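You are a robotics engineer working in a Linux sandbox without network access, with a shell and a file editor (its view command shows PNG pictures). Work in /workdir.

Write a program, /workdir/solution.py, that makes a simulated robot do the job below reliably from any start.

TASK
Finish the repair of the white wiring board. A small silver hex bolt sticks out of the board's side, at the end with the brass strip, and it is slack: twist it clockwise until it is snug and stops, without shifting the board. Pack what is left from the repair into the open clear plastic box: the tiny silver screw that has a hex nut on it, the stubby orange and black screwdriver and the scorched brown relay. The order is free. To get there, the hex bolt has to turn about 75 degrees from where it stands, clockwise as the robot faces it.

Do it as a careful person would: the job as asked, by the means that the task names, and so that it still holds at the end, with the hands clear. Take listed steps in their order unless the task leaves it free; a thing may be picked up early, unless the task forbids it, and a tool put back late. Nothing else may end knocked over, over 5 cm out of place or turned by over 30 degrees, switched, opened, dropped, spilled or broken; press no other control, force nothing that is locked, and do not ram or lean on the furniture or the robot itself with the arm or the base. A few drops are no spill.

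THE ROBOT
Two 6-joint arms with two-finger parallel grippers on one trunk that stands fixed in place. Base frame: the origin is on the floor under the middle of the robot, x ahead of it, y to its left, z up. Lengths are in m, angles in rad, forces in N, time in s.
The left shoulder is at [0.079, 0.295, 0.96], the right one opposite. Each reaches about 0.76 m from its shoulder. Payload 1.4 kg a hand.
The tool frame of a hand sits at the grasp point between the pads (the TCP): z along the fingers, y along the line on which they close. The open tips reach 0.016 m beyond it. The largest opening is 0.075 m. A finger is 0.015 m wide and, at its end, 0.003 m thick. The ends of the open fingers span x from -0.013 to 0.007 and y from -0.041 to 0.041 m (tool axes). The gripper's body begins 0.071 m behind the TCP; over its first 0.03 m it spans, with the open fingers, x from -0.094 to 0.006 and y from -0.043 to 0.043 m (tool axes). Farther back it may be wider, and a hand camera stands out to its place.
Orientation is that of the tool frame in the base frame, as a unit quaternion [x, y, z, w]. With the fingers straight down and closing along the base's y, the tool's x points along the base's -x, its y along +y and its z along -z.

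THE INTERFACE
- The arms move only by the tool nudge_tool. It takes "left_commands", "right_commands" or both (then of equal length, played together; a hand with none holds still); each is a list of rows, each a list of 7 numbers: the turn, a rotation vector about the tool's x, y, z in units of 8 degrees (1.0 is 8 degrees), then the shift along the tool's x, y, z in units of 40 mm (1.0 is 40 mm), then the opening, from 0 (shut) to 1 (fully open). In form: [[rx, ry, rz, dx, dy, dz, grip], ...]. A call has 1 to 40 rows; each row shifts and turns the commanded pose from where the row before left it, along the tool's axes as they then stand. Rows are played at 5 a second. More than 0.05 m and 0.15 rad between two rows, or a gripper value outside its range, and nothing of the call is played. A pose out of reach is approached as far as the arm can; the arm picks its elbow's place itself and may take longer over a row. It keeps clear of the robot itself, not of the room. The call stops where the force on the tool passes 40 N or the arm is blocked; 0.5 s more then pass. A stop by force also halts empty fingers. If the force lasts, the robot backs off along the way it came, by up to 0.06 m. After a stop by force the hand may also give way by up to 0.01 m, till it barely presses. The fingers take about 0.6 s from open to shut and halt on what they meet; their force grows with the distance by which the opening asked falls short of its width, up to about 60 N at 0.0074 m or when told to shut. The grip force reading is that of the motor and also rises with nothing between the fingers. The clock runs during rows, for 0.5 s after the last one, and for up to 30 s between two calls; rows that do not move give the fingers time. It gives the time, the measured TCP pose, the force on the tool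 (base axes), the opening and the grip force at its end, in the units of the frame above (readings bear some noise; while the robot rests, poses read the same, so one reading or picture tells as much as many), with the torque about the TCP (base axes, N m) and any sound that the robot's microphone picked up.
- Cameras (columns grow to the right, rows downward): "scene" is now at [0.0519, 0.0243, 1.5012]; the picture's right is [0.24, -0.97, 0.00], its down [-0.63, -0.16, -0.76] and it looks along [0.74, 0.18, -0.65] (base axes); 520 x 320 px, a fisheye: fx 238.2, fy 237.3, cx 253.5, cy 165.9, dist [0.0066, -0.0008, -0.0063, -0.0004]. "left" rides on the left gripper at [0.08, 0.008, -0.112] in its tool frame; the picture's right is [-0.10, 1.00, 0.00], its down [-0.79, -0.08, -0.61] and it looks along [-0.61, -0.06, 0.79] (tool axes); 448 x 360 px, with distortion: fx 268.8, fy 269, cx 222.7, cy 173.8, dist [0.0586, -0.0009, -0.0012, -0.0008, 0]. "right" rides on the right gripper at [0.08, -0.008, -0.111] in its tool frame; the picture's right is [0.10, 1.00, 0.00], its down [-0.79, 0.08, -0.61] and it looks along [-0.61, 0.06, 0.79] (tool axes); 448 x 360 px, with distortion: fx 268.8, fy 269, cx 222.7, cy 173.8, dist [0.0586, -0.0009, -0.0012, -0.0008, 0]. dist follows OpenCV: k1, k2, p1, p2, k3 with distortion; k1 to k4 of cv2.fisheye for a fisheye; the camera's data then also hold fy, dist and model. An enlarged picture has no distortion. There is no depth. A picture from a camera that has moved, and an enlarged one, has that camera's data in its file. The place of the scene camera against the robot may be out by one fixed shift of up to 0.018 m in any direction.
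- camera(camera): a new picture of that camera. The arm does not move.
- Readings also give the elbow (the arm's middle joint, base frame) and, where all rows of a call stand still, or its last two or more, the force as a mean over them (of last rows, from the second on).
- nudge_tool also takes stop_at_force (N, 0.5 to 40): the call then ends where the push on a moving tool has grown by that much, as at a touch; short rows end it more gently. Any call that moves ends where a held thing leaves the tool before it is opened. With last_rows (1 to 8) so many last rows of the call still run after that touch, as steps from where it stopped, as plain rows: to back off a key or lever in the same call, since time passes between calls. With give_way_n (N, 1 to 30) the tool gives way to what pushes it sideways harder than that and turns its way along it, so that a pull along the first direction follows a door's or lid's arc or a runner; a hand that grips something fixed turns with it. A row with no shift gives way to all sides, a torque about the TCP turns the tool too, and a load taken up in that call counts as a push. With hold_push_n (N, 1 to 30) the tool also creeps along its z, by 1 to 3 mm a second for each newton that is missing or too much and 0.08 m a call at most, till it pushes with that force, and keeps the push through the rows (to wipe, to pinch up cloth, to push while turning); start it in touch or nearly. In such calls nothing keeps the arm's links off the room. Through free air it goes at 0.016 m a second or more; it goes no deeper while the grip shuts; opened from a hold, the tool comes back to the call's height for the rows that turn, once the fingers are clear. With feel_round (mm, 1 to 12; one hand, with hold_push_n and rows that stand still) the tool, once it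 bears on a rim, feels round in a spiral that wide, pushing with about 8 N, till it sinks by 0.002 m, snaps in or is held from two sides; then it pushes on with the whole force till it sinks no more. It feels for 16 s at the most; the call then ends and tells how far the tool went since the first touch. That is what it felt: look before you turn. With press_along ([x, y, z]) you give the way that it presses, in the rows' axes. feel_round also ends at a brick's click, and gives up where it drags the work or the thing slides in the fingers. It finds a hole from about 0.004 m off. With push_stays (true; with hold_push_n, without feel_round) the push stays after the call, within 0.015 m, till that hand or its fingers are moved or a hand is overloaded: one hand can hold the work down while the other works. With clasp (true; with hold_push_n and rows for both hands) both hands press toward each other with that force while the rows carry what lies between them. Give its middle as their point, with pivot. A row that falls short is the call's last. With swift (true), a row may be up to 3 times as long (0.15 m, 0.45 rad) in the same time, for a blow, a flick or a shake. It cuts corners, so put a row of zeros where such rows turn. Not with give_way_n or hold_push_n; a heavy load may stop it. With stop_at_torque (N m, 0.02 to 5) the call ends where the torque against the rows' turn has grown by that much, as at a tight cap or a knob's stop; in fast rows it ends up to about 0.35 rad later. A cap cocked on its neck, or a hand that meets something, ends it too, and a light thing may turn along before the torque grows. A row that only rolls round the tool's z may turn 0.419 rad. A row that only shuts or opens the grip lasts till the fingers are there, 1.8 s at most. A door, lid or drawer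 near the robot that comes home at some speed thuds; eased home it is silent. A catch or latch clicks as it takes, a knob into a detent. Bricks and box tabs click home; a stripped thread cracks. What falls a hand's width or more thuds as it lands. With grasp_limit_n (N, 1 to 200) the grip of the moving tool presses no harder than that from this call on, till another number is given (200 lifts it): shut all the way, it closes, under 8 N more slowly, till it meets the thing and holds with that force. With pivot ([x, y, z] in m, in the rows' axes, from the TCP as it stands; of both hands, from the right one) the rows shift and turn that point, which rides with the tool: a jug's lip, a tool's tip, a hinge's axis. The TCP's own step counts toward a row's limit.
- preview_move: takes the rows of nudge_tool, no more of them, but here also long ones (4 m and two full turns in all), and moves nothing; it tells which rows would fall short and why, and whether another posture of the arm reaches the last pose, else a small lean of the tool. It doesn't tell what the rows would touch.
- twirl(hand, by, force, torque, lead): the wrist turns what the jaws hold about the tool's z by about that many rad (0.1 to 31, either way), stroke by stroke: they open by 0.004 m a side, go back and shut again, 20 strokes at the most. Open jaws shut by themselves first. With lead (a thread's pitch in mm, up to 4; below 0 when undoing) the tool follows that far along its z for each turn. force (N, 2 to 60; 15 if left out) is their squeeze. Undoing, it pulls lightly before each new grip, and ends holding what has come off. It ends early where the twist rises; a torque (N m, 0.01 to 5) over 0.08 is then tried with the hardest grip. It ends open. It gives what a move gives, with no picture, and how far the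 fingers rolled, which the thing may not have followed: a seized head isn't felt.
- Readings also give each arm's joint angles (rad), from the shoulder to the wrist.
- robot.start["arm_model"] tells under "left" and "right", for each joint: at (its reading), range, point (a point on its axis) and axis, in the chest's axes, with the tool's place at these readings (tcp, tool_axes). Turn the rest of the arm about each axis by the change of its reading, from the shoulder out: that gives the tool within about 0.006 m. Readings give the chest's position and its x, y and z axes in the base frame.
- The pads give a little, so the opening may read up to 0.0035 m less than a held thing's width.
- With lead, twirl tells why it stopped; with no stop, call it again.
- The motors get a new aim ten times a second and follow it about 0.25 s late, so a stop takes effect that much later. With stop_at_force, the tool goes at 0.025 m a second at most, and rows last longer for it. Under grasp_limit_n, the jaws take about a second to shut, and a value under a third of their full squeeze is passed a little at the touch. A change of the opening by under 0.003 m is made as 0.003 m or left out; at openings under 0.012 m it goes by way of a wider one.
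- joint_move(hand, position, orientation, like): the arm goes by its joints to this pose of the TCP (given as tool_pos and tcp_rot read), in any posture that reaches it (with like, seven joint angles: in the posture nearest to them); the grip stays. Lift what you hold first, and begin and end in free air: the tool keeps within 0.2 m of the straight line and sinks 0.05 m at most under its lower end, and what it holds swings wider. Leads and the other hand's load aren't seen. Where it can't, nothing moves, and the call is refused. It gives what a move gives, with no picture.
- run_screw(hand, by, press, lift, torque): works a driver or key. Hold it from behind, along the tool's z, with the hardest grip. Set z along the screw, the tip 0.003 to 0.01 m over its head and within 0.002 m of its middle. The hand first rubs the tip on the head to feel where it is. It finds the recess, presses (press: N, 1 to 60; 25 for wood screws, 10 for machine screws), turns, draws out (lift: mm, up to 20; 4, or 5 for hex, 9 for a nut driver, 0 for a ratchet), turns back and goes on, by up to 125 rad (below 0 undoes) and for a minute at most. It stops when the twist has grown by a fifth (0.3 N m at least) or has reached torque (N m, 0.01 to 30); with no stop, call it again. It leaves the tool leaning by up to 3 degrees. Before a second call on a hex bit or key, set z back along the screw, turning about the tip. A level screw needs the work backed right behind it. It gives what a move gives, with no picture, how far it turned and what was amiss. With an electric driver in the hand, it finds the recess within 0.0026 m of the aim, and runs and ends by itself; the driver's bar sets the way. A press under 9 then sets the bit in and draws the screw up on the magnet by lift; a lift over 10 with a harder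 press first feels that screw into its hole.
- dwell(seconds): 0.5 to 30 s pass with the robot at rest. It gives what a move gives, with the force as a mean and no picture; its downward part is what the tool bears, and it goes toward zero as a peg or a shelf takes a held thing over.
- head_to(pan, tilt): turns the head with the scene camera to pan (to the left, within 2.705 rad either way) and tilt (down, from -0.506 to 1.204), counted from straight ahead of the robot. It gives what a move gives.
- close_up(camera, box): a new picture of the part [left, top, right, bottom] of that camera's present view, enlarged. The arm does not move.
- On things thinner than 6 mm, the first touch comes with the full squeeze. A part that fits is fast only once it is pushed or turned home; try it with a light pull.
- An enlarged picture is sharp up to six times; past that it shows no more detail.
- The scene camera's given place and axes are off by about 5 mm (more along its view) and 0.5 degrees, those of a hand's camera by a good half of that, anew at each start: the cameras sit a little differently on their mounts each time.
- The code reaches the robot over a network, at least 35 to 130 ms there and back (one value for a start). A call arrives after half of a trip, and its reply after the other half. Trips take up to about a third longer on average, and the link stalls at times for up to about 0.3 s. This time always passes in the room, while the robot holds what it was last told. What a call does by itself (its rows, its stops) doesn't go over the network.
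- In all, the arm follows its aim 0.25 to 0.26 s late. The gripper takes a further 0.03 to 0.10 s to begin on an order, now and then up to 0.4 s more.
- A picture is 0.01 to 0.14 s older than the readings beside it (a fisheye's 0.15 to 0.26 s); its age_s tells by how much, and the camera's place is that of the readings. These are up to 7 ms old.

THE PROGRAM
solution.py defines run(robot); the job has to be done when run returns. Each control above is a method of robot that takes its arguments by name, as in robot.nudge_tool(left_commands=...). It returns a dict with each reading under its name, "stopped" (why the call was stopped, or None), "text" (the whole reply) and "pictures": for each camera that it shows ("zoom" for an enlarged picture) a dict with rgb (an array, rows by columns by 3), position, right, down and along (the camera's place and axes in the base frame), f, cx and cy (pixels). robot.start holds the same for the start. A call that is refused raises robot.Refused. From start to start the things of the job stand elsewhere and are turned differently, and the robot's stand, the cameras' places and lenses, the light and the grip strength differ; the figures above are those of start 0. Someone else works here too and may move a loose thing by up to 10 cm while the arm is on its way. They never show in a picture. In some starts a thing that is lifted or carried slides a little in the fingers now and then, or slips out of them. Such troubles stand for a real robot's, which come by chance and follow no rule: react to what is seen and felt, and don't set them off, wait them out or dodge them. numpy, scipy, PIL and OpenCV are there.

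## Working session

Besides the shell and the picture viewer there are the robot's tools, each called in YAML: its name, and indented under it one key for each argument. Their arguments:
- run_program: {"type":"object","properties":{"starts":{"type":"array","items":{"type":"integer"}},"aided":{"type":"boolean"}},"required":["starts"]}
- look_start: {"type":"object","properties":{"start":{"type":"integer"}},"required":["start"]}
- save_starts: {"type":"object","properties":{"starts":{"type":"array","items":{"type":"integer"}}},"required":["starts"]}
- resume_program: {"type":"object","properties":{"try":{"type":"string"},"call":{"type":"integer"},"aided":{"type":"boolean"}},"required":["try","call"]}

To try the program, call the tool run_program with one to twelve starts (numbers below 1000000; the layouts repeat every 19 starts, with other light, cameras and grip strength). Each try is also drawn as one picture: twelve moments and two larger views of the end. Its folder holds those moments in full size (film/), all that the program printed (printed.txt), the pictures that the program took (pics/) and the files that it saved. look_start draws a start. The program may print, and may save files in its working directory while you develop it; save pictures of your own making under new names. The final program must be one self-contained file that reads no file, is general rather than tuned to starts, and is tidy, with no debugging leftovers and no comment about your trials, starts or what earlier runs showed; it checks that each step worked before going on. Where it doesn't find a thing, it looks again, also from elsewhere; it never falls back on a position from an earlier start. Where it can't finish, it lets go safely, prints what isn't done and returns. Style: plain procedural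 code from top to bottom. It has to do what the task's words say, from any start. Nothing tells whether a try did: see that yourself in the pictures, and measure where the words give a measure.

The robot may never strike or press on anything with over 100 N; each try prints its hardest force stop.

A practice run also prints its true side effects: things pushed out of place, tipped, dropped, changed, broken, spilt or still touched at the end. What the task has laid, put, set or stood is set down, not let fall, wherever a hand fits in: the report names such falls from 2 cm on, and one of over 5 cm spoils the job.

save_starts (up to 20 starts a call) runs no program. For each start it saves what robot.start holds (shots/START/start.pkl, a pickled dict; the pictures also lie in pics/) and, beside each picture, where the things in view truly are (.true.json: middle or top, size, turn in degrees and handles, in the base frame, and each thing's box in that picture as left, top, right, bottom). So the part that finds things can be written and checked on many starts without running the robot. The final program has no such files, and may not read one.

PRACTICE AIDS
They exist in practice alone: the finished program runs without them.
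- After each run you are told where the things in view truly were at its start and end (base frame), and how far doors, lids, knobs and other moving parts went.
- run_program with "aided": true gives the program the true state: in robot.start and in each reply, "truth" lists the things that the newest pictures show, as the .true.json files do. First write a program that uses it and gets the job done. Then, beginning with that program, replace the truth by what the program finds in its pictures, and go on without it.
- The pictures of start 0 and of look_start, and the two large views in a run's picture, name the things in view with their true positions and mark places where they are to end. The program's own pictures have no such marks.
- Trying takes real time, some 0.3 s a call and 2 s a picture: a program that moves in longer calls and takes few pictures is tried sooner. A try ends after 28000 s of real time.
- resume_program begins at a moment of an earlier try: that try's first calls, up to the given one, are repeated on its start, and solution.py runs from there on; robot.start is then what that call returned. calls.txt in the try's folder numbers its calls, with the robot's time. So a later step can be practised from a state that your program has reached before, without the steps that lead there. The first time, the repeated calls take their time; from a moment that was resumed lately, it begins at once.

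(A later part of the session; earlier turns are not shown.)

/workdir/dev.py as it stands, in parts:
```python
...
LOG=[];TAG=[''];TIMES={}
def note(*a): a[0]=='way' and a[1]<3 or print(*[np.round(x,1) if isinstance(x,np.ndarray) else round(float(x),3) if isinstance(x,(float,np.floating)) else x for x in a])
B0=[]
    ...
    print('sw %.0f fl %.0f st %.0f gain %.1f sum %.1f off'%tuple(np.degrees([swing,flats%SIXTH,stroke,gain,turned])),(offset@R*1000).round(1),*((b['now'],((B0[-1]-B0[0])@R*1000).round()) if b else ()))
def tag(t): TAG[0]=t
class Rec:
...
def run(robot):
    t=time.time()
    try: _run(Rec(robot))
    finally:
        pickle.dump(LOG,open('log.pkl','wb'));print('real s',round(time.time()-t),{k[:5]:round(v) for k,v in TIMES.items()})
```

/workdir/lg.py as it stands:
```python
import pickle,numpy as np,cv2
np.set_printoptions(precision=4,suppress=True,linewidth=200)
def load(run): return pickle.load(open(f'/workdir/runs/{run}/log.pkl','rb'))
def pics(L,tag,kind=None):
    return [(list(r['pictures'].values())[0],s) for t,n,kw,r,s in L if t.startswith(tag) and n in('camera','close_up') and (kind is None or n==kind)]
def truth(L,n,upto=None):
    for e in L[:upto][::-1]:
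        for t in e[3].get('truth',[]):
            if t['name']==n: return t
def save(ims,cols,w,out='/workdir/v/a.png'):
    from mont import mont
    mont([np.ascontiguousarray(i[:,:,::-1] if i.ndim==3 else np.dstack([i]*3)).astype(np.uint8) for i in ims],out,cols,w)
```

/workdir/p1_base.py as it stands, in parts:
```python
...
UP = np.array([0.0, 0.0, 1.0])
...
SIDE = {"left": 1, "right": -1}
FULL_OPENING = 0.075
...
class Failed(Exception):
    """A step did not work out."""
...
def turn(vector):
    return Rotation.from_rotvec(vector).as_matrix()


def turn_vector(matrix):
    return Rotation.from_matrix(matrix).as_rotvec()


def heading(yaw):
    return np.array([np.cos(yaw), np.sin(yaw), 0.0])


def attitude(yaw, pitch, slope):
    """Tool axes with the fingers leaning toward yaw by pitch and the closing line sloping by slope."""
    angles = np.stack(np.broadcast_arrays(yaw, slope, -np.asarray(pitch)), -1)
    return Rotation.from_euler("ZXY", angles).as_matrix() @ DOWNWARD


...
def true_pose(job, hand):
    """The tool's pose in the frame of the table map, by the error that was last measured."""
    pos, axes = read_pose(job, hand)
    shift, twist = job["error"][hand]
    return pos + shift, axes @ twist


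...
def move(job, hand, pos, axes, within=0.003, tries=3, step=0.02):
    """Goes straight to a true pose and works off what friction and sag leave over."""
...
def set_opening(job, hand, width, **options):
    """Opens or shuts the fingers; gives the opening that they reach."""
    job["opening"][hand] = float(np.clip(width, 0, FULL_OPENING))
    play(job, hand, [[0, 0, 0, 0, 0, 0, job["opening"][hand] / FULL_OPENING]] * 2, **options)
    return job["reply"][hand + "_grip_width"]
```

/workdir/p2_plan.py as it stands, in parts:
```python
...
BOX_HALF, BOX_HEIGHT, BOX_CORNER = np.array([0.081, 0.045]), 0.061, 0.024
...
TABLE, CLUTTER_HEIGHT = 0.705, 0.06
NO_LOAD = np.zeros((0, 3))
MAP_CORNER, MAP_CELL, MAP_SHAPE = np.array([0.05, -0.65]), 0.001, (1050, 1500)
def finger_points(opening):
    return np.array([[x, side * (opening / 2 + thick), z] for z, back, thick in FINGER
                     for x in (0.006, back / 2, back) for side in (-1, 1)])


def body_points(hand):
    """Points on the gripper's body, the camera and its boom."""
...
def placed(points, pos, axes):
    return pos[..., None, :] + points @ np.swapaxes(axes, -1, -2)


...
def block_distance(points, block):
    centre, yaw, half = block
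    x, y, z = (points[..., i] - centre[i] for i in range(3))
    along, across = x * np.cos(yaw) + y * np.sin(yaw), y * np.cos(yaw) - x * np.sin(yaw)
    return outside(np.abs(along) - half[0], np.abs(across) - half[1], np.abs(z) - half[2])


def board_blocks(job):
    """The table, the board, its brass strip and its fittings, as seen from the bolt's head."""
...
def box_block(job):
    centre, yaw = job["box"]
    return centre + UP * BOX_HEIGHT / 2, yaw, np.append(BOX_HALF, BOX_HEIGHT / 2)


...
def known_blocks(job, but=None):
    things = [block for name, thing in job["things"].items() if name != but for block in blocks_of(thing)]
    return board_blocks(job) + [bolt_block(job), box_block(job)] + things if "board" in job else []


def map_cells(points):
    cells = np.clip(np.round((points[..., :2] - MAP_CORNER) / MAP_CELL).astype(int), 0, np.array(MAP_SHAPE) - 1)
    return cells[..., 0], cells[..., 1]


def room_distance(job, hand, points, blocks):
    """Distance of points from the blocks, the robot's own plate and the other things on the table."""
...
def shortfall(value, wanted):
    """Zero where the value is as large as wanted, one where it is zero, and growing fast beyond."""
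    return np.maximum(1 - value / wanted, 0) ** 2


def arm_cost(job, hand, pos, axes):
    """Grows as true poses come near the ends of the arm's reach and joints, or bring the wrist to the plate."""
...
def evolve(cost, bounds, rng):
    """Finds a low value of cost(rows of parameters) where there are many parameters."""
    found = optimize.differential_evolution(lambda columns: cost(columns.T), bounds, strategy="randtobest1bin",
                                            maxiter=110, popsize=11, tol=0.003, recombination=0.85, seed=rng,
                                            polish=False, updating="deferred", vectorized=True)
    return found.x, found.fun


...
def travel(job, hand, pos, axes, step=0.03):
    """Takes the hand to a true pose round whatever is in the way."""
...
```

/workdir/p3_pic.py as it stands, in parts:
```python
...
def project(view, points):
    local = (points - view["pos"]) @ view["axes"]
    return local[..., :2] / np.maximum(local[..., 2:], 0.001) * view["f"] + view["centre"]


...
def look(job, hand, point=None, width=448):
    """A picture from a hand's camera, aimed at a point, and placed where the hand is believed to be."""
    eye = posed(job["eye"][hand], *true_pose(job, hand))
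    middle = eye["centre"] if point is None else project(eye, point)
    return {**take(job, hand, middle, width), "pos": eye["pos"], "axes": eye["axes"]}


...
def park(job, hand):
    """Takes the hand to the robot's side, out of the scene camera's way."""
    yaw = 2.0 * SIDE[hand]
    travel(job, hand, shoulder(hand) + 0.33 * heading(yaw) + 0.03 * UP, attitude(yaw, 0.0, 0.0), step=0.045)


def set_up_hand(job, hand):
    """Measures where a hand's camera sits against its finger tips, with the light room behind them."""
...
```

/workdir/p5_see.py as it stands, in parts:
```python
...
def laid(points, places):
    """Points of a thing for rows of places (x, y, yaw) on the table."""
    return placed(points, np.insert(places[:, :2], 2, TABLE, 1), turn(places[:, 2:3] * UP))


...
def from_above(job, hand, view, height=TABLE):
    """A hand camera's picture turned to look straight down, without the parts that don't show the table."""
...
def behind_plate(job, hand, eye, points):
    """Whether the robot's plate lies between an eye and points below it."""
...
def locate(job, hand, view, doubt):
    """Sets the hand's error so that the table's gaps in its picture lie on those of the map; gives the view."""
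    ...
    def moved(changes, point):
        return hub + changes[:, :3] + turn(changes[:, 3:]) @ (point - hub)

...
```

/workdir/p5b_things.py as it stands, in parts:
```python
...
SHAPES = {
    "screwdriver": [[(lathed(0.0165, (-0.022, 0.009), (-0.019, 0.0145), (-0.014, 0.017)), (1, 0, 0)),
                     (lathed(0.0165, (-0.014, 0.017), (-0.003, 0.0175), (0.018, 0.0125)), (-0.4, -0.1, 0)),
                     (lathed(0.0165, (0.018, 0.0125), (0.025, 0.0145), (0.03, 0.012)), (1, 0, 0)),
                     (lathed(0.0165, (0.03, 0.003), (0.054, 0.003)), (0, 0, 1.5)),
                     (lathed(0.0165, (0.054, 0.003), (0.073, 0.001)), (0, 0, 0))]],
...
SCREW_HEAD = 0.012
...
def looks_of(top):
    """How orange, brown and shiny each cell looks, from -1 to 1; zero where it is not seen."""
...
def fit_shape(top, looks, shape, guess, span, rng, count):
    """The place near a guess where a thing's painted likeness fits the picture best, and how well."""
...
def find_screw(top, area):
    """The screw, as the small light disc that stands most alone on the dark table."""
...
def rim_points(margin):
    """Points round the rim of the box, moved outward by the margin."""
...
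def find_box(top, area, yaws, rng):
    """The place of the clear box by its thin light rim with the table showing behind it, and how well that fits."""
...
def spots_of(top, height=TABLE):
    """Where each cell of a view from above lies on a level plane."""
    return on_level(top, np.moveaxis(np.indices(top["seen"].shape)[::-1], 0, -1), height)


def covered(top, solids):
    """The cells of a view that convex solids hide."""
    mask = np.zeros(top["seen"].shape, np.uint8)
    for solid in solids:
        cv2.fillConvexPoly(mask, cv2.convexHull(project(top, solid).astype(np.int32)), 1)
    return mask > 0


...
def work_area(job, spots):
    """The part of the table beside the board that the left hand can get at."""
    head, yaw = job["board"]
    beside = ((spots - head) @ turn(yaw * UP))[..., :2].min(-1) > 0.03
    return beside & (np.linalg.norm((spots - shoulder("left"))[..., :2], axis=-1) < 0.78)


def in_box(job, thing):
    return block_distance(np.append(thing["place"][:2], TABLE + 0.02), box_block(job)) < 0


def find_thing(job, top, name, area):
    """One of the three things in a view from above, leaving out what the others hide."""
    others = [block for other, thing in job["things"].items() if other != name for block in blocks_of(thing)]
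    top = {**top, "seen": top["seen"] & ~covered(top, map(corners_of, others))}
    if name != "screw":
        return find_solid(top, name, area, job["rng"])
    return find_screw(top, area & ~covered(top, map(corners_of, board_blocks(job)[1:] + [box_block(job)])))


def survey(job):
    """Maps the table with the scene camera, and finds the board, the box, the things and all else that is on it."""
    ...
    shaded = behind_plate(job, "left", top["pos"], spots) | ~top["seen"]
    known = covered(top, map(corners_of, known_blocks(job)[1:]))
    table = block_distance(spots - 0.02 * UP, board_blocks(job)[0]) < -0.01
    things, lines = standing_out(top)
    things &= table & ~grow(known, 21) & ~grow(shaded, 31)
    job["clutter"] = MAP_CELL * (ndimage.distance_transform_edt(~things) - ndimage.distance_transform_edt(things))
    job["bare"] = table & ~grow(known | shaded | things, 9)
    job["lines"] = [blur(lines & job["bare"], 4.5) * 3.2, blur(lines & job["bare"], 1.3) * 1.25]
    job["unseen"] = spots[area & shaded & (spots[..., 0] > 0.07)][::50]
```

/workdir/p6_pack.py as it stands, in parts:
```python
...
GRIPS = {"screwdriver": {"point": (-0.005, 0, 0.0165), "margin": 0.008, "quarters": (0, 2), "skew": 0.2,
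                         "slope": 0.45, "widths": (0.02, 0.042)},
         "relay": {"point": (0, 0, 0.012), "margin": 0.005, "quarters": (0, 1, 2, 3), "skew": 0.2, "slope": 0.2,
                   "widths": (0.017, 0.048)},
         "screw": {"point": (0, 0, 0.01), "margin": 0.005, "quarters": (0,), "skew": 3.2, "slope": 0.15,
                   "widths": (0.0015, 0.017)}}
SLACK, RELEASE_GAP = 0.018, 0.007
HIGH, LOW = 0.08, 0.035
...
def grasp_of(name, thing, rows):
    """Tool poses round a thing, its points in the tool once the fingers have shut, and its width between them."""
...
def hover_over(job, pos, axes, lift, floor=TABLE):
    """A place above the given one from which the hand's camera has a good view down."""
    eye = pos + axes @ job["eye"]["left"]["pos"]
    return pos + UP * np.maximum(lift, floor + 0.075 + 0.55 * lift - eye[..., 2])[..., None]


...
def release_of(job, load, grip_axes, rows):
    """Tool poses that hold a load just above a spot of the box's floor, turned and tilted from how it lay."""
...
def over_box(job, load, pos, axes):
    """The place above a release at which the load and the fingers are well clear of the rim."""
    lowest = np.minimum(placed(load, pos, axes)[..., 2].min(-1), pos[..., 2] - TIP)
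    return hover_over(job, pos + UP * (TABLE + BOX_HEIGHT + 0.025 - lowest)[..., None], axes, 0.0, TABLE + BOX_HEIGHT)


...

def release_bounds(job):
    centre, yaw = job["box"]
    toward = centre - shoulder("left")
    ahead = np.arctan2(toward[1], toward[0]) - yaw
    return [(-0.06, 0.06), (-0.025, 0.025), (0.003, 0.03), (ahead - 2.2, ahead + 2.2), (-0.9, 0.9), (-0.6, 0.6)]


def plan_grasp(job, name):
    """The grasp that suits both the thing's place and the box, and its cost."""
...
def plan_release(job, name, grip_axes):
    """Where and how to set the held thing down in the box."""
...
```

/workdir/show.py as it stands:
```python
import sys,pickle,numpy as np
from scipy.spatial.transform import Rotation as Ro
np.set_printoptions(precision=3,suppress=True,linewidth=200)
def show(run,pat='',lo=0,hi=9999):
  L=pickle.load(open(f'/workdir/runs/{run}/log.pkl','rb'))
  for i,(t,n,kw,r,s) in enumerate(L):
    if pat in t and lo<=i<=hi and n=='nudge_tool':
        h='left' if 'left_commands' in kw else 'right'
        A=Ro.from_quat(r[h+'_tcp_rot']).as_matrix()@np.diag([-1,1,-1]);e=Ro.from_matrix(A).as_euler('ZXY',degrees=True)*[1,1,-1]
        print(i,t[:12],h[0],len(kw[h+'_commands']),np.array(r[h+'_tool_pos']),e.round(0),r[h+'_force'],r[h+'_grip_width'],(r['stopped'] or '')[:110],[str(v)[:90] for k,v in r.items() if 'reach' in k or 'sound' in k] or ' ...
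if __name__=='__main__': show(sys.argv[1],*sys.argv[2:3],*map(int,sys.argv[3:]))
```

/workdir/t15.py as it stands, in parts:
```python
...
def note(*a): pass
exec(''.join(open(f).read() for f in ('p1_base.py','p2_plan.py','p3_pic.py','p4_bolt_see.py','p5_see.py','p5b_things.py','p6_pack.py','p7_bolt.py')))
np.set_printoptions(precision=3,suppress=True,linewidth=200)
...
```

```bash
cd /workdir
cat > p6b_do.py <<'EOF'


# ---------------------------------------------------------------- packing

def look_down(job, doubt, height):
    """The left hand's view from above on a level plane, after measuring by the table where the hand is."""
    view = look(job, "left")
    return from_above(job, "left", locate(job, "left", view, doubt) or view, height)


def align(job, expected, seen, what):
    """Corrects the hand's place by where a thing shows, unless that is so far off that it must have moved."""
    note('align', what, (seen - expected) * [1000, 1000, 57.3])
    if np.linalg.norm((expected - seen)[:2]) > 0.022 or abs(expected[2] - seen[2]) > 0.22:
        raise Failed("the %s is no longer where it was" % what)
    shift, twist = job["error"]["left"]
    job["error"]["left"] = shift + np.append((expected - seen)[:2], 0), twist


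def sight_thing(job, name, doubt):
    thing, top = job["things"][name], look_down(job, doubt, TABLE + SCREW_HEAD)
    if name == "screw":
        near = np.linalg.norm(spots_of(top, TABLE + SCREW_HEAD)[..., :2] - thing["place"][:2], axis=-1) < 0.03
        found = find_screw(top, near)
        place, likeness = (found["place"], 1.0) if found else (None, 0.0)
    else:
        place, likeness = fit_shape(top, looks_of(top), thing["shape"], thing["place"], np.array([0.028, 0.028, 0.3]),
                                    job["rng"], 900)
    note_sight(job, top, thing["shape"], place, likeness)
    if likeness < 0.36:
        raise Failed("the %s is no longer where it was" % name)
    align(job, thing["place"], place, name)
    thing["place"][2] = place[2]


def sight_box(job):
    (centre, yaw), top = job["box"], look_down(job, 0.01, TABLE + BOX_HEIGHT)
    near = np.linalg.norm((spots_of(top, TABLE + BOX_HEIGHT) - centre)[..., :2], axis=-1) < 0.12
    place, likeness = find_box(top, near, yaw + 0.07 * np.arange(-22, 23), job["rng"])
    note_sight(job, top, [(rim_points(0), 0)], place, likeness)
    if likeness < 0.15:
        raise Failed("the box is no longer where it was")
    align(job, np.append(centre[:2], yaw), place, "box")
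    job["box"] = centre, place[2]


def holds(job, name):
    low, high = GRIPS[name]["widths"]
    return job["opening"]["left"] == 0 and low < job["reply"]["left_grip_width"] < high


def pick_up(job, name, row):
    """Goes down to a thing in two stages with a look at each, grips it and lifts it."""
    thing = job["things"][name]

    def pose(lift=None):
        pos, axes = (value[0] for value in grasp_of(name, thing, row)[:2])
        return pos if lift is None else hover_over(job, pos, axes, lift), axes

    opening = grasp_of(name, thing, row)[3][0] + SLACK
    set_opening(job, "left", max(opening, 0.055))
    travel(job, "left", *pose(HIGH))
    try:
        sight_thing(job, name, 0.012)
        move(job, "left", *pose(LOW), tries=2)
        sight_thing(job, name, 0.004)
        set_opening(job, "left", opening)
        move(job, "left", *pose(0.025), within=0.002, tries=2, step=0.012)
        move(job, "left", *pose(), within=0.002, step=0.008)
        note_truth(job, name, *pose())
        set_opening(job, "left", 0.0, grasp_limit_n=GRIPS[name]["force"])
        note('grip', job["reply"]["left_grip_width"] * 1000)
        if not holds(job, name):
            set_opening(job, "left", opening)
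            raise Failed("the fingers have missed the %s" % name)
        job["load"]["left"] = grasp_of(name, thing, row)[2][0]
        job["held"] = {**job["things"].pop(name), "name": name, "pose": pose()}
    finally:
        move(job, "left", *pose(HIGH), tries=1, step=0.015)


def let_go(job):
    """Opens the fingers just enough to be free of what they hold."""
    set_opening(job, "left", job["reply"]["left_grip_width"] + RELEASE_GAP + 0.002)
    job["robot"].dwell(seconds=0.5)
    job["load"]["left"], job["held"] = NO_LOAD, None


def put_in_box(job):
    """Carries the held thing over the box, looks at the rim, and sets the thing down on the box's floor."""
    held, load = job["held"], job["load"]["left"]
    name, (grip_pos, grip_axes) = held["name"], held["pose"]
    row = plan_release(job, name, grip_axes)

    def pose(above):
        pos, axes = (value[0] for value in release_of(job, load, grip_axes, row))
        return over_box(job, load, pos, axes) if above else pos, axes

    travel(job, "left", *pose(True), step=0.025)
    try:
        sight_box(job)
        pos, axes = pose(False)
        move(job, "left", pos + UP * (BOX_HEIGHT + 0.008 - row[0, 2]), axes, within=0.002, step=0.012)
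        move(job, "left", pos + UP * 0.025, axes, within=0.002, tries=2, step=0.008)
        move(job, "left", pos, axes, within=0.002, tries=2, step=0.008)
        note_truth(job, name, pos, axes)
        if not holds(job, name):
            raise Failed("the %s has slipped from the fingers" % name)
        let_go(job)
        note_truth(job, name, pos, axes)
        along = axes @ grip_axes.T @ heading(held["place"][2])
        job["packed"][name] = into_box(job, {**held, "place": np.append(pos[:2], np.arctan2(along[1], along[0]))})
    finally:
        move(job, "left", *pose(True), tries=1, step=0.012)


def put_back(job):
    """Sets the held thing down where it was picked up."""
    pos, axes = job["held"]["pose"]
    travel(job, "left", pos + UP * HIGH, axes)
    move(job, "left", pos + UP * 0.002, axes, step=0.01)
    let_go(job)
    move(job, "left", pos + UP * HIGH, axes, tries=1)


def plan_view(job, spots, weights):
    """A pose from which the left hand's camera shows most of the weighted spots, and which of them it shows."""
    eye, blocks = job["eye"]["left"], known_blocks(job)
    points = np.r_[finger_points(FULL_OPENING)[::3], body_points("left")]

    def shown(pos, axes):
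        at = (pos + axes @ eye["pos"])[:, None]
        way = spots - at
        right, down, along = np.moveaxis(way @ axes @ eye["axes"], -1, 0)
        return ((np.abs(right) < 0.68 * along) & (np.abs(down - 0.2 * along) < 0.38 * along) & (along < 0.3)
                & (np.hypot(way[..., 0], way[..., 1]) < -1.3 * way[..., 2]) & ~behind_plate(job, "left", at, spots))

    def cost(rows):
        pos, axes = rows[:, :3], attitude(*rows[:, 3:].T)
        gap = room_distance(job, "left", placed(points, pos, axes), blocks)
        return arm_cost(job, "left", pos, axes) + 4 * shortfall(gap, 0.045) + 1 - shown(pos, axes) @ weights / weights.sum()

    x, y, _ = np.average(spots, 0, weights)
    bounds = [(x - 0.25, x + 0.25), (y - 0.25, y + 0.25), (TABLE + 0.06, TABLE + 0.16), (-2.6, 3.2), (-0.7, 0.7), (-0.5, 0.5)]
    row = min((evolve(cost, bounds, job["rng"]) for _ in range(3)), key=lambda plan: plan[1])[0]
    pos, axes = row[:3], attitude(*row[3:])
    return pos, axes, shown(pos[None], axes[None])[0]


def look_for(job, name):
    """Searches with the hand's camera: where the thing was lost, where the head cannot see, then all round."""
    spots = np.c_[np.mgrid[0.08:0.8:0.02, -0.3:0.85:0.02].reshape(2, -1).T]
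    spots = np.insert(spots, 2, TABLE, 1)
    spots = spots[work_area(job, spots) & (np.linalg.norm(spots - job["box"][0], axis=1) < 0.4)]
    near = np.exp(-(np.linalg.norm(spots - job["lost"].get(name, job["box"][0]), axis=1) / 0.13) ** 2)
    weights = (0.01 + near) * (0.01 + job["shaded"][map_cells(spots)] + 0.3 * (name in job["lost"]))
    set_opening(job, "left", FULL_OPENING)
    for _ in range(6):
        pos, axes, shown = plan_view(job, spots, weights)
        note('view', name, pos * 1000, weights[shown].sum() / weights.sum())
        weights[shown] *= 0.03
        travel(job, "left", pos, axes)
        top = look_down(job, 0.012, TABLE + SCREW_HEAD)
        thing = find_thing(job, top, name, work_area(job, spots_of(top)), True)
        note_sight(job, top, *((thing["shape"], thing["place"], thing["likeness"]) if thing else (None, None, 0)))
        if thing and thing["likeness"] > 0.14:
            return thing
    raise Failed("the %s is nowhere to be seen" % name)


def sort_things(job):
    """Books what was seen in the box as packed, and what was seen near it on the table as not packed."""
    for name, thing in list(job["things"].items()):
        gap = block_distance(np.append(thing["place"][:2], TABLE + 0.02), box_block(job))
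        if gap < 0:
            job["packed"][name] = into_box(job, job["things"].pop(name))
        elif gap < 0.12:
            job["packed"].pop(name, None)
        elif name in job["packed"]:
            del job["things"][name]


def pick_next(job, names):
    """Picks up the first of these things that is easy to get at, or else the easiest."""
    if not any(name in job["things"] for name in names):
        job["things"][names[0]] = look_for(job, names[0])
        sort_things(job)
    plans = {}
    for name in filter(job["things"].__contains__, names):
        plans[name] = plan_grasp(job, name)
        note('grasp plan', name, plans[name][0][0] * [1, 57.3, 57.3, 57.3, 1000, 1000], plans[name][1])
        if plans[name][1] < 3.5:
            break
    if plans:
        name = min(plans, key=lambda name: plans[name][1])
        job["tries"][name] += 1
        if plans[name][1] > 14:
            raise Failed("the hand cannot get at the %s" % name)
        pick_up(job, name, plans[name][0])
    
    
def pack_things(job):
    """Packs one thing after another, with a fresh survey before each and after the last."""
    for _ in range(16):
        try:
            park(job, "left")
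            survey(job)
            sort_things(job)
            names = [name for name in SHAPES if name not in job["packed"] and job["tries"][name] < 5]
            if not job["held"] and not names:
                break
            if not job["held"]:
                pick_next(job, sorted(names, key=lambda name: job["tries"][name] // 2))
            if job["held"]:
                put_in_box(job)
        except Failed as trouble:
            print("Trying again, as", trouble)
            if job["held"] and not holds(job, job["held"]["name"]):
                job["lost"][job["held"]["name"]] = true_pose(job, "left")[0] * [1, 1, 0] + TABLE * UP
                job["load"]["left"], job["held"] = NO_LOAD, None
    if job["held"]:
        put_back(job)
    park(job, "left")
EOF
cat > p8_run.py <<'EOF'


# ---------------------------------------------------------------- the job

def run(robot):
    job = {"robot": robot, "reply": robot.start, "rng": np.random.default_rng(0), "eye": {},
           "opening": dict.fromkeys(SIDE, FULL_OPENING), "load": dict.fromkeys(SIDE, NO_LOAD),
           "error": dict.fromkeys(SIDE, (np.zeros(3), np.eye(3))), "clutter": np.ones(MAP_SHAPE),
           "things": {}, "packed": {}, "lost": {}, "held": None, "tries": dict.fromkeys(SHAPES, 0)}
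    robot.head_to(pan=0.3, tilt=0.98)
    for hand in SIDE:
        set_up_hand(job, hand)
        park(job, hand)
    pack_things(job)
    print('packed', list(job["packed"]))
EOF
python3 - <<'EOF'
s=open('p6_pack.py').read()
s=s.replace('"widths": (0.02, 0.042)}','"widths": (0.02, 0.042), "force": 25}').replace('"widths": (0.017, 0.048)}','"widths": (0.017, 0.048), "force": 20}').replace('"widths": (0.0015, 0.017)}','"widths": (0.0015, 0.017), "force": 15}')
s=s.replace('''def release_bounds''','''def into_box(job, thing):
    """A thing with its place counted from the box's."""
    centre, yaw = job["box"]
    return {**thing, "place": (thing["place"] - np.append(centre[:2], yaw)) @ turn(yaw * UP)}


def release_bounds''')
open('p6_pack.py','w').write(s)
s=open('p5b_things.py').read()
a=s.index("def in_box");b=s.index("def find_thing")
s=s[:a]+s[b:]
s=s.replace("def find_thing(job, top, name, area):","def find_thing(job, top, name, area, in_box_too=False):")
s=s.replace("    return find_screw(top, area & ~covered(top, map(corners_of, board_blocks(job)[1:] + [box_block(job)])))","    return find_screw(top, area & ~covered(top, map(corners_of, board_blocks(job)[1:] + [box_block(job)] * (not in_box_too))))")
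s=s.replace('''    job["unseen"] = spots[area & shaded & (spots[..., 0] > 0.07)][::50]
''','''    job["shaded"] = shaded
''')
open('p5b_things.py','w').write(s)
s=open('dev.py').read()
s=s.replace("def tag(t):",'''NM={'screwdriver':'stubby screwdriver','relay':'scorched relay','screw':'spare screw with nut'}
SHOTS=[];VERB=[1]
def _pic(top): return np.clip(top['rgb']**0.8*62,0,255).astype(np.uint8)*np.where(top['seen'],1,0.55)[...,None]
def note_survey(job,top):
    o=_pic(top).astype(np.uint8).copy()
    for P in [laid(p,t['place'][None])[0] for t in job['things'].values() for p,_ in t['shape']]+[laid(rim_points(0),np.r_[job['box'][0][:2],job['box'][1]][None])[0]]:
        cv2.polylines(o,[cv2.convexHull((project(top,P)*16).astype(np.int32))],True,(0,255,0),1,cv2.LINE_AA,4)
    c=project(top,(job['box'][0]+job['board'][0]+0.2*heading(job['board'][1]))/2+0.18*heading(job['board'][1]+1.57))
    cv2.imwrite('survey%02d.jpg'%len(LOG),o[::-1,::-1,::-1]);SHOTS.append(cv2.resize(cv2.getRectSubPix(o,(560,560),tuple(map(float,c))),(300,300),interpolation=cv2.INTER_AREA)[::-1,::-1])
def note_sight(job,top,shape,place,likeness):
    o=_pic(top).astype(np.uint8).copy();c=project(top,true_pose(job,'left')[0]*[1,1,0]+[0,0,0.72])
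    if place is not None:
        for p,_ in shape:
            P=project(top,laid(p,place[None])[0]);cv2.polylines(o,[cv2.convexHull((P*16).astype(np.int32))],True,(0,255,0),1,cv2.LINE_AA,4);c=P.mean(0)
    o=cv2.getRectSubPix(o,(300,300),tuple(map(float,c)))[::-1,::-1].copy();cv2.putText(o,'%d: %.2f'%(len(LOG),likeness),(3,15),0,0.5,(255,255,0));SHOTS.append(o)
def note_truth(job,name,pos,axes):
    P,A=true_pose(job,'left');print('  at',((P-pos)*1000).round(1),np.degrees(turn_vector(A@axes.T)).round(),job['reply']['left_force'],job['reply']['left_grip_width'],'#%d'%len(LOG))
def tag(t):''')
s=s.replace("        pickle.dump(LOG","""        if SHOTS: cv2.imwrite('shots.jpg',np.vstack([np.hstack((SHOTS+[SHOTS[0]*0]*6)[i:i+6]) for i in range(0,len(SHOTS),6)])[...,::-1])
        pickle.dump(LOG""")
s=s.replace("def note(*a): a[0]=='way' and a[1]<3 or print(*[np.round(x,1) if isinstance(x,np.ndarray) else round(float(x),3)","def note(*a): a[0]=='way' and a[1]<3 or print(*[np.round(x).astype(int) if isinstance(x,np.ndarray) else round(float(x),2)")
open('dev.py','w').write(s)
EOF
cat > mk.sh <<'EOF'
cat p1_base.py p2_plan.py p3_pic.py p4_bolt_see.py p5_see.py p5b_things.py p6_pack.py p6b_do.py p7_bolt.py p8_run.py dev.py > solution.py; python3 -m pyflakes solution.py 2>/dev/null; python3 -c "import ast;ast.parse(open('solution.py').read())"
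EOF
sh mk.sh; python3 -c "import pyflakes" 
```

```text
Traceback (most recent call last):
  File "<string>", line 1, in <module>
    import pyflakes
ModuleNotFoundError: No module named 'pyflakes'
```

run_program:
  starts: [3]

```text
start 3: the program crashed; ended at 497 s after 282 calls; force stops 1, the hardest at 40 N; side effects: none; picture: runs/011_start3/film.png
truly, at the start (base frame, m): hex bolt middle [0.398, 0.091, 0.714], turned to 75.0 degrees (shut 0.0, open 1800.0); spare screw with nut middle [0.257, 0.462, 0.712], turned 79.0 degrees; lidded parts box middle [0.449, 0.331, 0.735], turned -168.0 degrees; stubby screwdriver middle [0.36, 0.506, 0.721], turned 162.0 degrees; scorched relay middle [0.465, 0.567, 0.716], turned 109.0 degrees; white wire length middle [0.524, 0.264, 0.707], turned to -0.0 degrees (shut 0.0, open 110.0); yellow wire length middle [0.522, 0.25, 0.707], turned to -0.0 degrees (shut 0.0, open 110.0); half-connected wire middle [0.549, 0.269, 0.723], turned -140.0 degrees; half-connected wire middle [0.556, 0.262, 0.732], turned -140.0 degrees; blue wire length middle [0.541, 0.242, 0.725], turned to 0.0 degrees (shut 0.0, open 110.0); yellow wire length middle [0.527, 0.242, 0.709], turned to -0.0 degrees (shut 0.0, open 110.0); yellow wire length middle [0.544, 0.273, 0.715], turned to 0.0 degrees (shut 0.0, open 110.0); yellow wire length middle [0.544, 0.234, 0.725], turned to 0.0 degrees (shut 0.0, open 110.0); white wire length middle [0.549, 0.287, 0.711], turned to 0.0 degrees (shut 0.0, open 110.0); half-connected wire middle [0.563, 0.274, 0.729], turned -140.0 degrees; half-connected wire middle [0.571, 0.282, 0.731], turned -140.0 degrees
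truly, at the end (base frame, m): hex bolt middle [0.398, 0.091, 0.714], turned to 75.0 degrees (shut 0.0, open 1800.0); spare screw with nut middle [0.257, 0.462, 0.712], turned 79.0 degrees; lidded parts box middle [0.463, 0.369, 0.735], turned -145.0 degrees; stubby screwdriver middle [0.365, 0.501, 0.721], turned 159.0 degrees; scorched relay middle [0.465, 0.567, 0.716], turned 109.0 degrees; blue wire length middle [0.575, 0.607, 0.707], turned to 0.0 degrees (shut 0.0, open 110.0); black wire length middle [0.623, 0.567, 0.707], turned to 0.0 degrees (shut 0.0, open 110.0); blue wire length middle [0.61, 0.604, 0.707], turned to 0.0 degrees (shut 0.0, open 110.0); yellow wire length middle [0.598, 0.649, 0.707], turned to 0.0 degrees (shut 0.0, open 110.0); white wire length middle [0.549, 0.287, 0.711], turned to 0.0 degrees (shut 0.0, open 110.0); relay tester middle [0.366, 0.765, 0.726], turned 130.0 degrees; white wire length middle [0.524, 0.264, 0.707], turned to -0.0 degrees (shut 0.0, open 110.0); yellow wire length middle [0.544, 0.273, 0.715], turned to 0.0 degrees (shut 0.0, open 110.0); half-connected wire middle [0.58, 0.294, 0.725], turned -140.0 degrees; half-connected wire middle [0.549, 0.269, 0.723], turned -140.0 degrees; tester relay base middle [0.358, 0.774, 0.76], slid to 0.0 (shut 0.0, open 0.0)
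truly, parts that move: hex bolt turns from 0 (shut) to 1800 (open) degrees: 75 at the start, 75 to 75 on the way, 75 at the end; white wire length turns from 0 (shut) to 110 (open) degrees: -0 at the start, -0 to -0 on the way, -0 at the end; yellow wire length turns from 0 (shut) to 110 (open) degrees: -0 at the start, -0 to -0 on the way, -0 at the end; blue wire length turns from 0 (shut) to 110 (open) degrees: 0 at the start, 0 to 0 on the way, 0 at the end; yellow wire length turns from 0 (shut) to 110 (open) degrees: -0 at the start, -0 to -0 on the way, -0 at the end; yellow wire length turns from 0 (shut) to 110 (open) degrees: 0 at the start, 0 to 0 on the way, 0 at the end; yellow wire length turns from 0 (shut) to 110 (open) degrees: 0 at the start, 0 to 0 on the way, 0 at the end; white wire length turns from 0 (shut) to 110 (open) degrees: 0 at the start, 0 to 0 on the way, 0 at the end
n [39  1  3 -5 24  3] 0.22
locate [92 92 91] [ 5 -5  2] [-1 -1  1]
align box [50 36  2]
Trying again, as the box is no longer where it was
board 2.29
survey -12.27 [401  81  40] box [468 363  35] 0.76
screwdriver [51]
relay [83 70 67 65 83 60 67 59 61 57 61 57]
screw 0.55 0.06
things screwdriver [ 160  810 -154] 0.51 relay [469 567 -63] 0.83 screw [259 457   0] 0.55
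release plan [39  1  3 -5 25  3] 0.22
locate [92 92 92] [ 4 -5  2] [-1 -1  1]
align box [  3  45 -86]
Trying again, as the box is no longer where it was
board 2.29
survey -12.27 [401  81  40] box [468 363  35] 0.76
screwdriver [51]
relay [83 69 66 65 83 60 66 60 61 57 61 57]
screw 0.57 0.07
things screwdriver [ 159  810 -149] 0.51 relay [469 567 -64] 0.83 screw [259 457   0] 0.57
release plan [39  1  3 -5 25  3] 0.22
locate [93 93 93] [ 5 -5  2] [-1 -1  1]
align box [  3  43 -87]
Trying again, as the box is no longer where it was
board 2.28
survey -12.27 [401  81  40] box [468 363  35] 0.76
screwdriver [51]
relay [83 70 66 65 83 60 67 60 61 57 61 57]
screw 0.56 0.05
things screwdriver [160 810 207] 0.51 relay [469 566 -65] 0.83 screw [259 457   0] 0.56
release plan [39  1  3 -4 25  3] 0.22
locate [93 93 93] [ 5 -5  2] [-1 -1  1]
align box [  2  43 -88]
Trying again, as the box is no longer where it was
real s 1408 {'head_': 3, 'nudge': 1173, 'close': 106, 'dwell': 2}
Traceback (most recent call last):
  File "solution.py", line 1458, in run
    try: _run(Rec(robot))
         ~~~~^^^^^^^^^^^^
  File "solution.py", line 1413, in run
    pack_things(job)
    ~~~~~~~~~~~^^^^^
  File "solution.py", line 1274, in pack_things
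    put_back(job)
    ~~~~~~~~^^^^^
  File "solution.py", line 1175, in put_back
    move(job, "left", pos + UP * HIGH, axes, tries=1)
    ~~~~^^^^^^^^^^^^^^^^^^^^^^^^^^^^^^^^^^^^^^^^^^^^^
  File "solution.py", line 121, in move
    play(job, hand, rows_through(job, hand, [goal], step))
    ~~~~^^^^^^^^^^^^^^^^^^^^^^^^^^^^^^^^^^^^^^^^^^^^^^^^^^
  File "solution.py", line 114, in play
    raise Failed("the %s hand was stopped: %s" % (hand, job["reply"]["stopped"]))
<run_path>.Failed: the left hand was stopped: stopped in row 3 (left hand): the force on the tool passed its limit at 40 N (the readings are from after the stop); the commanded pose is now the measured one
```

```bash
cd /workdir && head -42 runs/011_start3/printed.txt; wc -l solution.py p*.py; python3 -c "
import cv2
a=cv2.imread('runs/011_start3/shots.jpg');cv2.imwrite('v/a.png',a[:600])"
```

```text
mount left [-2  1  3] 0.87
mount right [-4 -2  2] 0.86
board 2.14
board 2.28
survey -12.27 [401  81  40] box [453 325  12] 0.67
screwdriver [79]
relay [82 69 66 64 83 60 65 59 60 57 61 57]
screw 0.56 0.06
things screwdriver [386 494 163] 0.79 relay [469 567 -65] 0.82 screw [259 457   0] 0.56
grasp plan screwdriver [  2   0 -10   0  -2   8] 0.23
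locate [91 91 91] [ 4 -2  3] [-1 -2  1]
align screwdriver [-1  0 -5]
locate [93 93 93] [ 4 -1  2] [-1 -1  1]
align screwdriver [-1  1  0]
  at [ 0.8  0.3 -0.3] [0. 0. 0.] [-4.5, -1.2, 2.6] 0.052 #38
grip 35.5
release plan [39  1  3 -5 25  3] 0.22
locate [79 79 79] [ 3 -4  5] [-1 -1  1]
align box [ 36 -27  82]
Trying again, as the box is no longer where it was
board 2.29
survey -12.27 [401  81  40] box [453 325  12] 0.67
screwdriver [50]
relay [83 70 66 64 83 60 67 59 62 56 61 56]
screw 0.57 0.05
things screwdriver [ 160  810 -151] 0.5 relay [469 567 -64] 0.83 screw [259 457   0] 0.57
release plan [39  1  3 -5 25  3] 0.22
locate [80 80 80] [ 3 -4  5] [-1 -1  1]
align box [ 46 -26 -85]
Trying again, as the box is no longer where it was
board 2.29
survey -12.27 [401  81  40] box [453 325  12] 0.67
screwdriver [51]
relay [83 70 66 65 83 60 66 60 61 57 61 57]
screw 0.58 0.07
things screwdriver [161 807 202] 0.51 relay [469 567 -64] 0.83 screw [259 457   0] 0.58
release plan [39  1  3 -5 25  3] 0.22
locate [78 78 78] [ 2 -4  6] [-2 -1  1]
align box [ 41 -25 -92]
Trying again, as the box is no longer where it was
board 2.3
survey -12.27 [401  81  40] box [453 325  13] 0.67
  1461 solution.py
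   133 p1_base.py
   186 p2_plan.py
   121 p3_pic.py
    59 p4_bolt_see.py
   178 p5_see.py
   231 p5b_things.py
   144 p6_pack.py
   223 p6b_do.py
   124 p7_bolt.py
    15 p8_run.py
  2875 total
```

View /workdir/v/a.png

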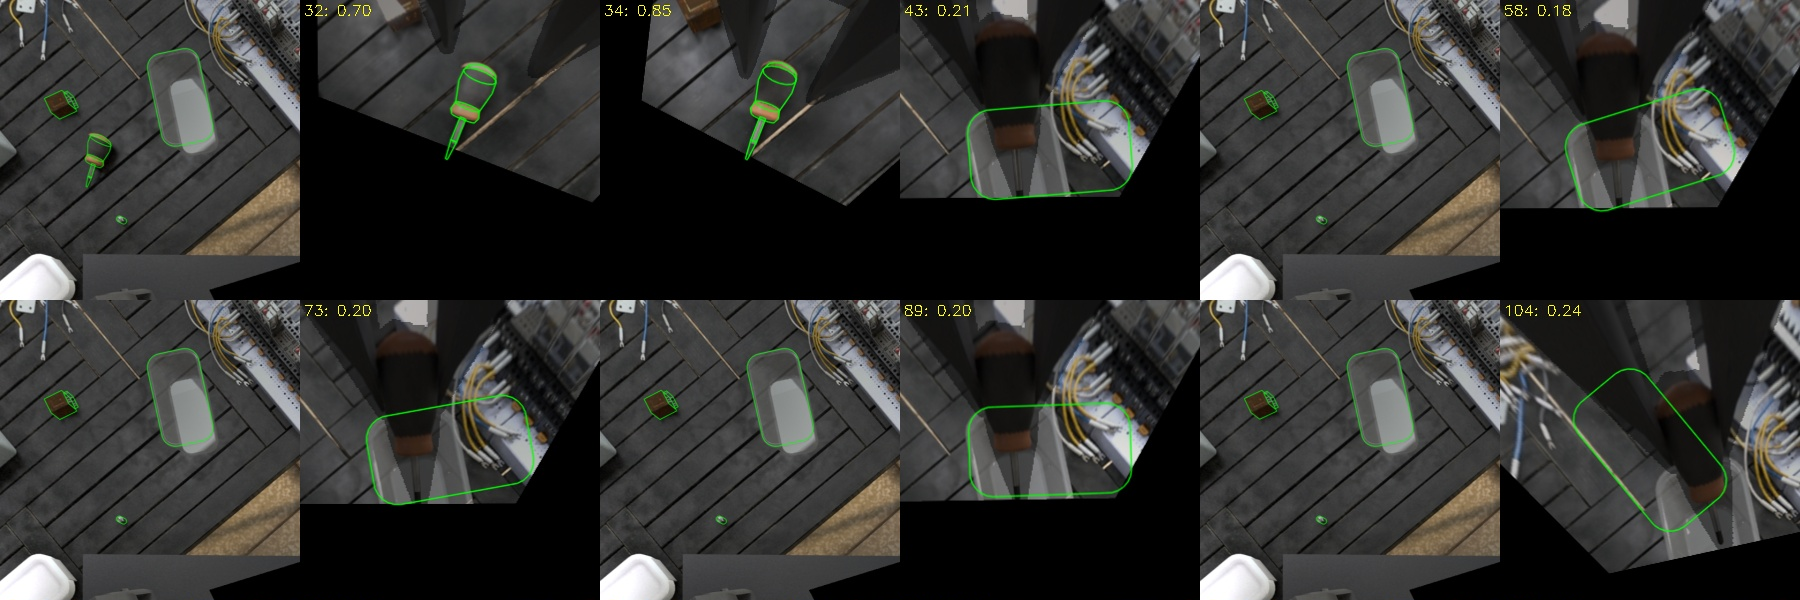

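```bash
cd /workdir && python3 show.py 011_start3 '' 272 300 | cut -c1-230; python3 show.py 011_start3 '' 26 44 | cut -c1-200;python3 - <<'EOF'
import os,sys;os.chdir('/workdir');sys.path.insert(0,'.')
from lg import *
L=load('011_start3')
print([(i,len(list(e[2].values())[0]),round(e[3]['real'])) for i,e in enumerate(L[:60]) if e[1]=='nudge_tool'])
ims=[L[i][3]['pictures']['zoom']['rgb'] for i in (31,33,42,103)];save(ims,4,448)
for i in (278,279,280,281,282): print(i,L[i][1],np.array(list(L[i][2].values())[0]).round(2)[:2] if L[i][1]=='nudge_tool' else '',L[i][4]['left_joint angles'],L[i][4]['left_elbow'])
EOF
```

```text
272  l 1 [0.492 0.392 0.826] [30.  4. 14.] [-1.7, 0.0, -0.5] 0.033  
274  l 1 [0.493 0.392 0.827] [29.  4. 14.] [-5.3, -1.0, -2.4] 0.033  
275  l 19 [0.394 0.498 0.813] [-22.   2.  -9.] [0.8, -0.8, 0.9] 0.033  
276  l 1 [0.385 0.498 0.807] [-23.   1. -10.] [0.8, 0.2, 0.9] 0.033  
277  l 8 [0.388 0.498 0.746] [-23.   1. -10.] [-4.3, -2.8, 7.5] 0.033  
278  l 2 [0.388 0.498 0.745] [-23.   1. -10.] [-3.0, -3.3, 15.3] 0.033  
279  l 2 [0.388 0.498 0.743] [-23.   1. -11.] [-1.3, -4.1, 22.1] 0.033  
280  l 2 [0.388 0.497 0.745] [-23.   1. -11.] [2.3, 0.9, 0.5] 0.0419  
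282  l 4 [0.383 0.495 0.729] [-22.  -0. -10.] [0.8, 0.2, -0.9] 0.0419 stopped in row 3 (left hand): the force on the tool passed its limit at 40 N (the readings are from after the  
28  l 2 [-0.078  0.6    0.989] [115.  -0.  -1.] [-0.7, 3.4, 0.4] 0.055  
29  l 37 [0.392 0.492 0.812] [-17.   0.  -9.] [3.4, 1.0, -0.3] 0.055  
30  l 1 [0.39  0.491 0.81 ] [-17.  -0. -10.] [-0.1, -0.6, 1.3] 0.055  
32  l 3 [0.383 0.494 0.762] [-23.  -0. -11.] [-0.4, 1.6, 2.4] 0.055  
34  l 2 [0.381 0.493 0.76 ] [-23.  -1. -12.] [-4.0, -0.7, 1.4] 0.052  
35  l 1 [0.384 0.493 0.753] [-23.  -0. -12.] [-3.8, -1.5, 1.5] 0.052  
36  l 1 [0.385 0.494 0.751] [-23.   0. -11.] [-4.1, -0.7, 1.3] 0.052  
37  l 4 [0.386 0.494 0.727] [-22.   0. -11.] [-4.5, -1.2, 2.6] 0.052  
38  l 2 [0.389 0.495 0.727] [-22.   1. -11.] [1.7, 1.0, 1.1] 0.0355  
39  l 6 [0.382 0.492 0.795] [-23.  -0. -12.] [4.1, 2.3, -4.4] 0.0355  
40  l 17 [0.489 0.34  0.841] [ 6.  4. 14.] [-4.3, 0.5, -0.7] 0.0338  
41  l 1 [0.487 0.337 0.83 ] [ 7.  4. 13.] [3.8, 0.4, 1.6] 0.0338  
43  l 1 [0.488 0.337 0.826] [ 7.  4. 14.] [0.4, 1.5, 1.6] 0.0338  
44  l 31 [-0.081  0.602  0.982] [114.   1.  -0.] [0.1, -0.6, -1.8] 0.0338  
[(2, 15, 5), (3, 1, 2), (4, 2, 3), (6, 2, 3), (8, 27, 11), (9, 1, 1), (10, 15, 7), (11, 1, 1), (12, 2, 2), (14, 2, 2), (16, 27, 19), (17, 1, 2), (18, 15, 11), (19, 1, 2), (28, 2, 15), (29, 37, 17), (30, 1, 2), (32, 3, 4), (34, 2, 4), (35, 1, 2), (36, 1, 2), (37, 4, 3), (38, 2, 6), (39, 6, 5), (40, 17, 12), (41, 1, 2), (43, 1, 6), (44, 31, 21), (45, 1, 2), (54, 40, 45), (55, 8, 7), (56, 1, 2), (58, 1, 6), (59, 32, 22)]
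278 nudge_tool [[ 0.02 -0.02 -0.02 -0.02 -0.02  0.21  0.  ]
 [ 0.02 -0.02 -0.02 -0.02 -0.02  0.21  0.  ]] [-0.4, 0.922, 0.0, 1.506, 0.829, 1.714, -0.798] [0.272, 0.39, 1.1201]
279 nudge_tool [[ 0.02 -0.02 -0.02 -0.02 -0.02  0.2   0.  ]
 [ 0.02 -0.02 -0.02 -0.02 -0.02  0.2   0.  ]] [-0.398, 0.929, 0.0, 1.499, 0.829, 1.716, -0.791] [0.2729, 0.39, 1.1179]
280 nudge_tool [[0.   0.   0.   0.   0.   0.   0.56]
 [0.   0.   0.   0.   0.   0.   0.56]] [-0.394, 0.925, 0.0, 1.501, 0.833, 1.721, -0.791] [0.273, 0.3891, 1.119]
281 dwell  [-0.394, 0.925, 0.0, 1.501, 0.833, 1.721, -0.791] [0.273, 0.3891, 1.119]
282 nudge_tool [[ 0.01 -0.02 -0.01  0.09  0.   -0.38  0.56]
 [ 0.01 -0.02 -0.01  0.09  0.   -0.38  0.56]] [-0.41, 0.948, 0.0, 1.524, 0.791, 1.689, -0.791] [0.2752, 0.393, 1.1139]
```

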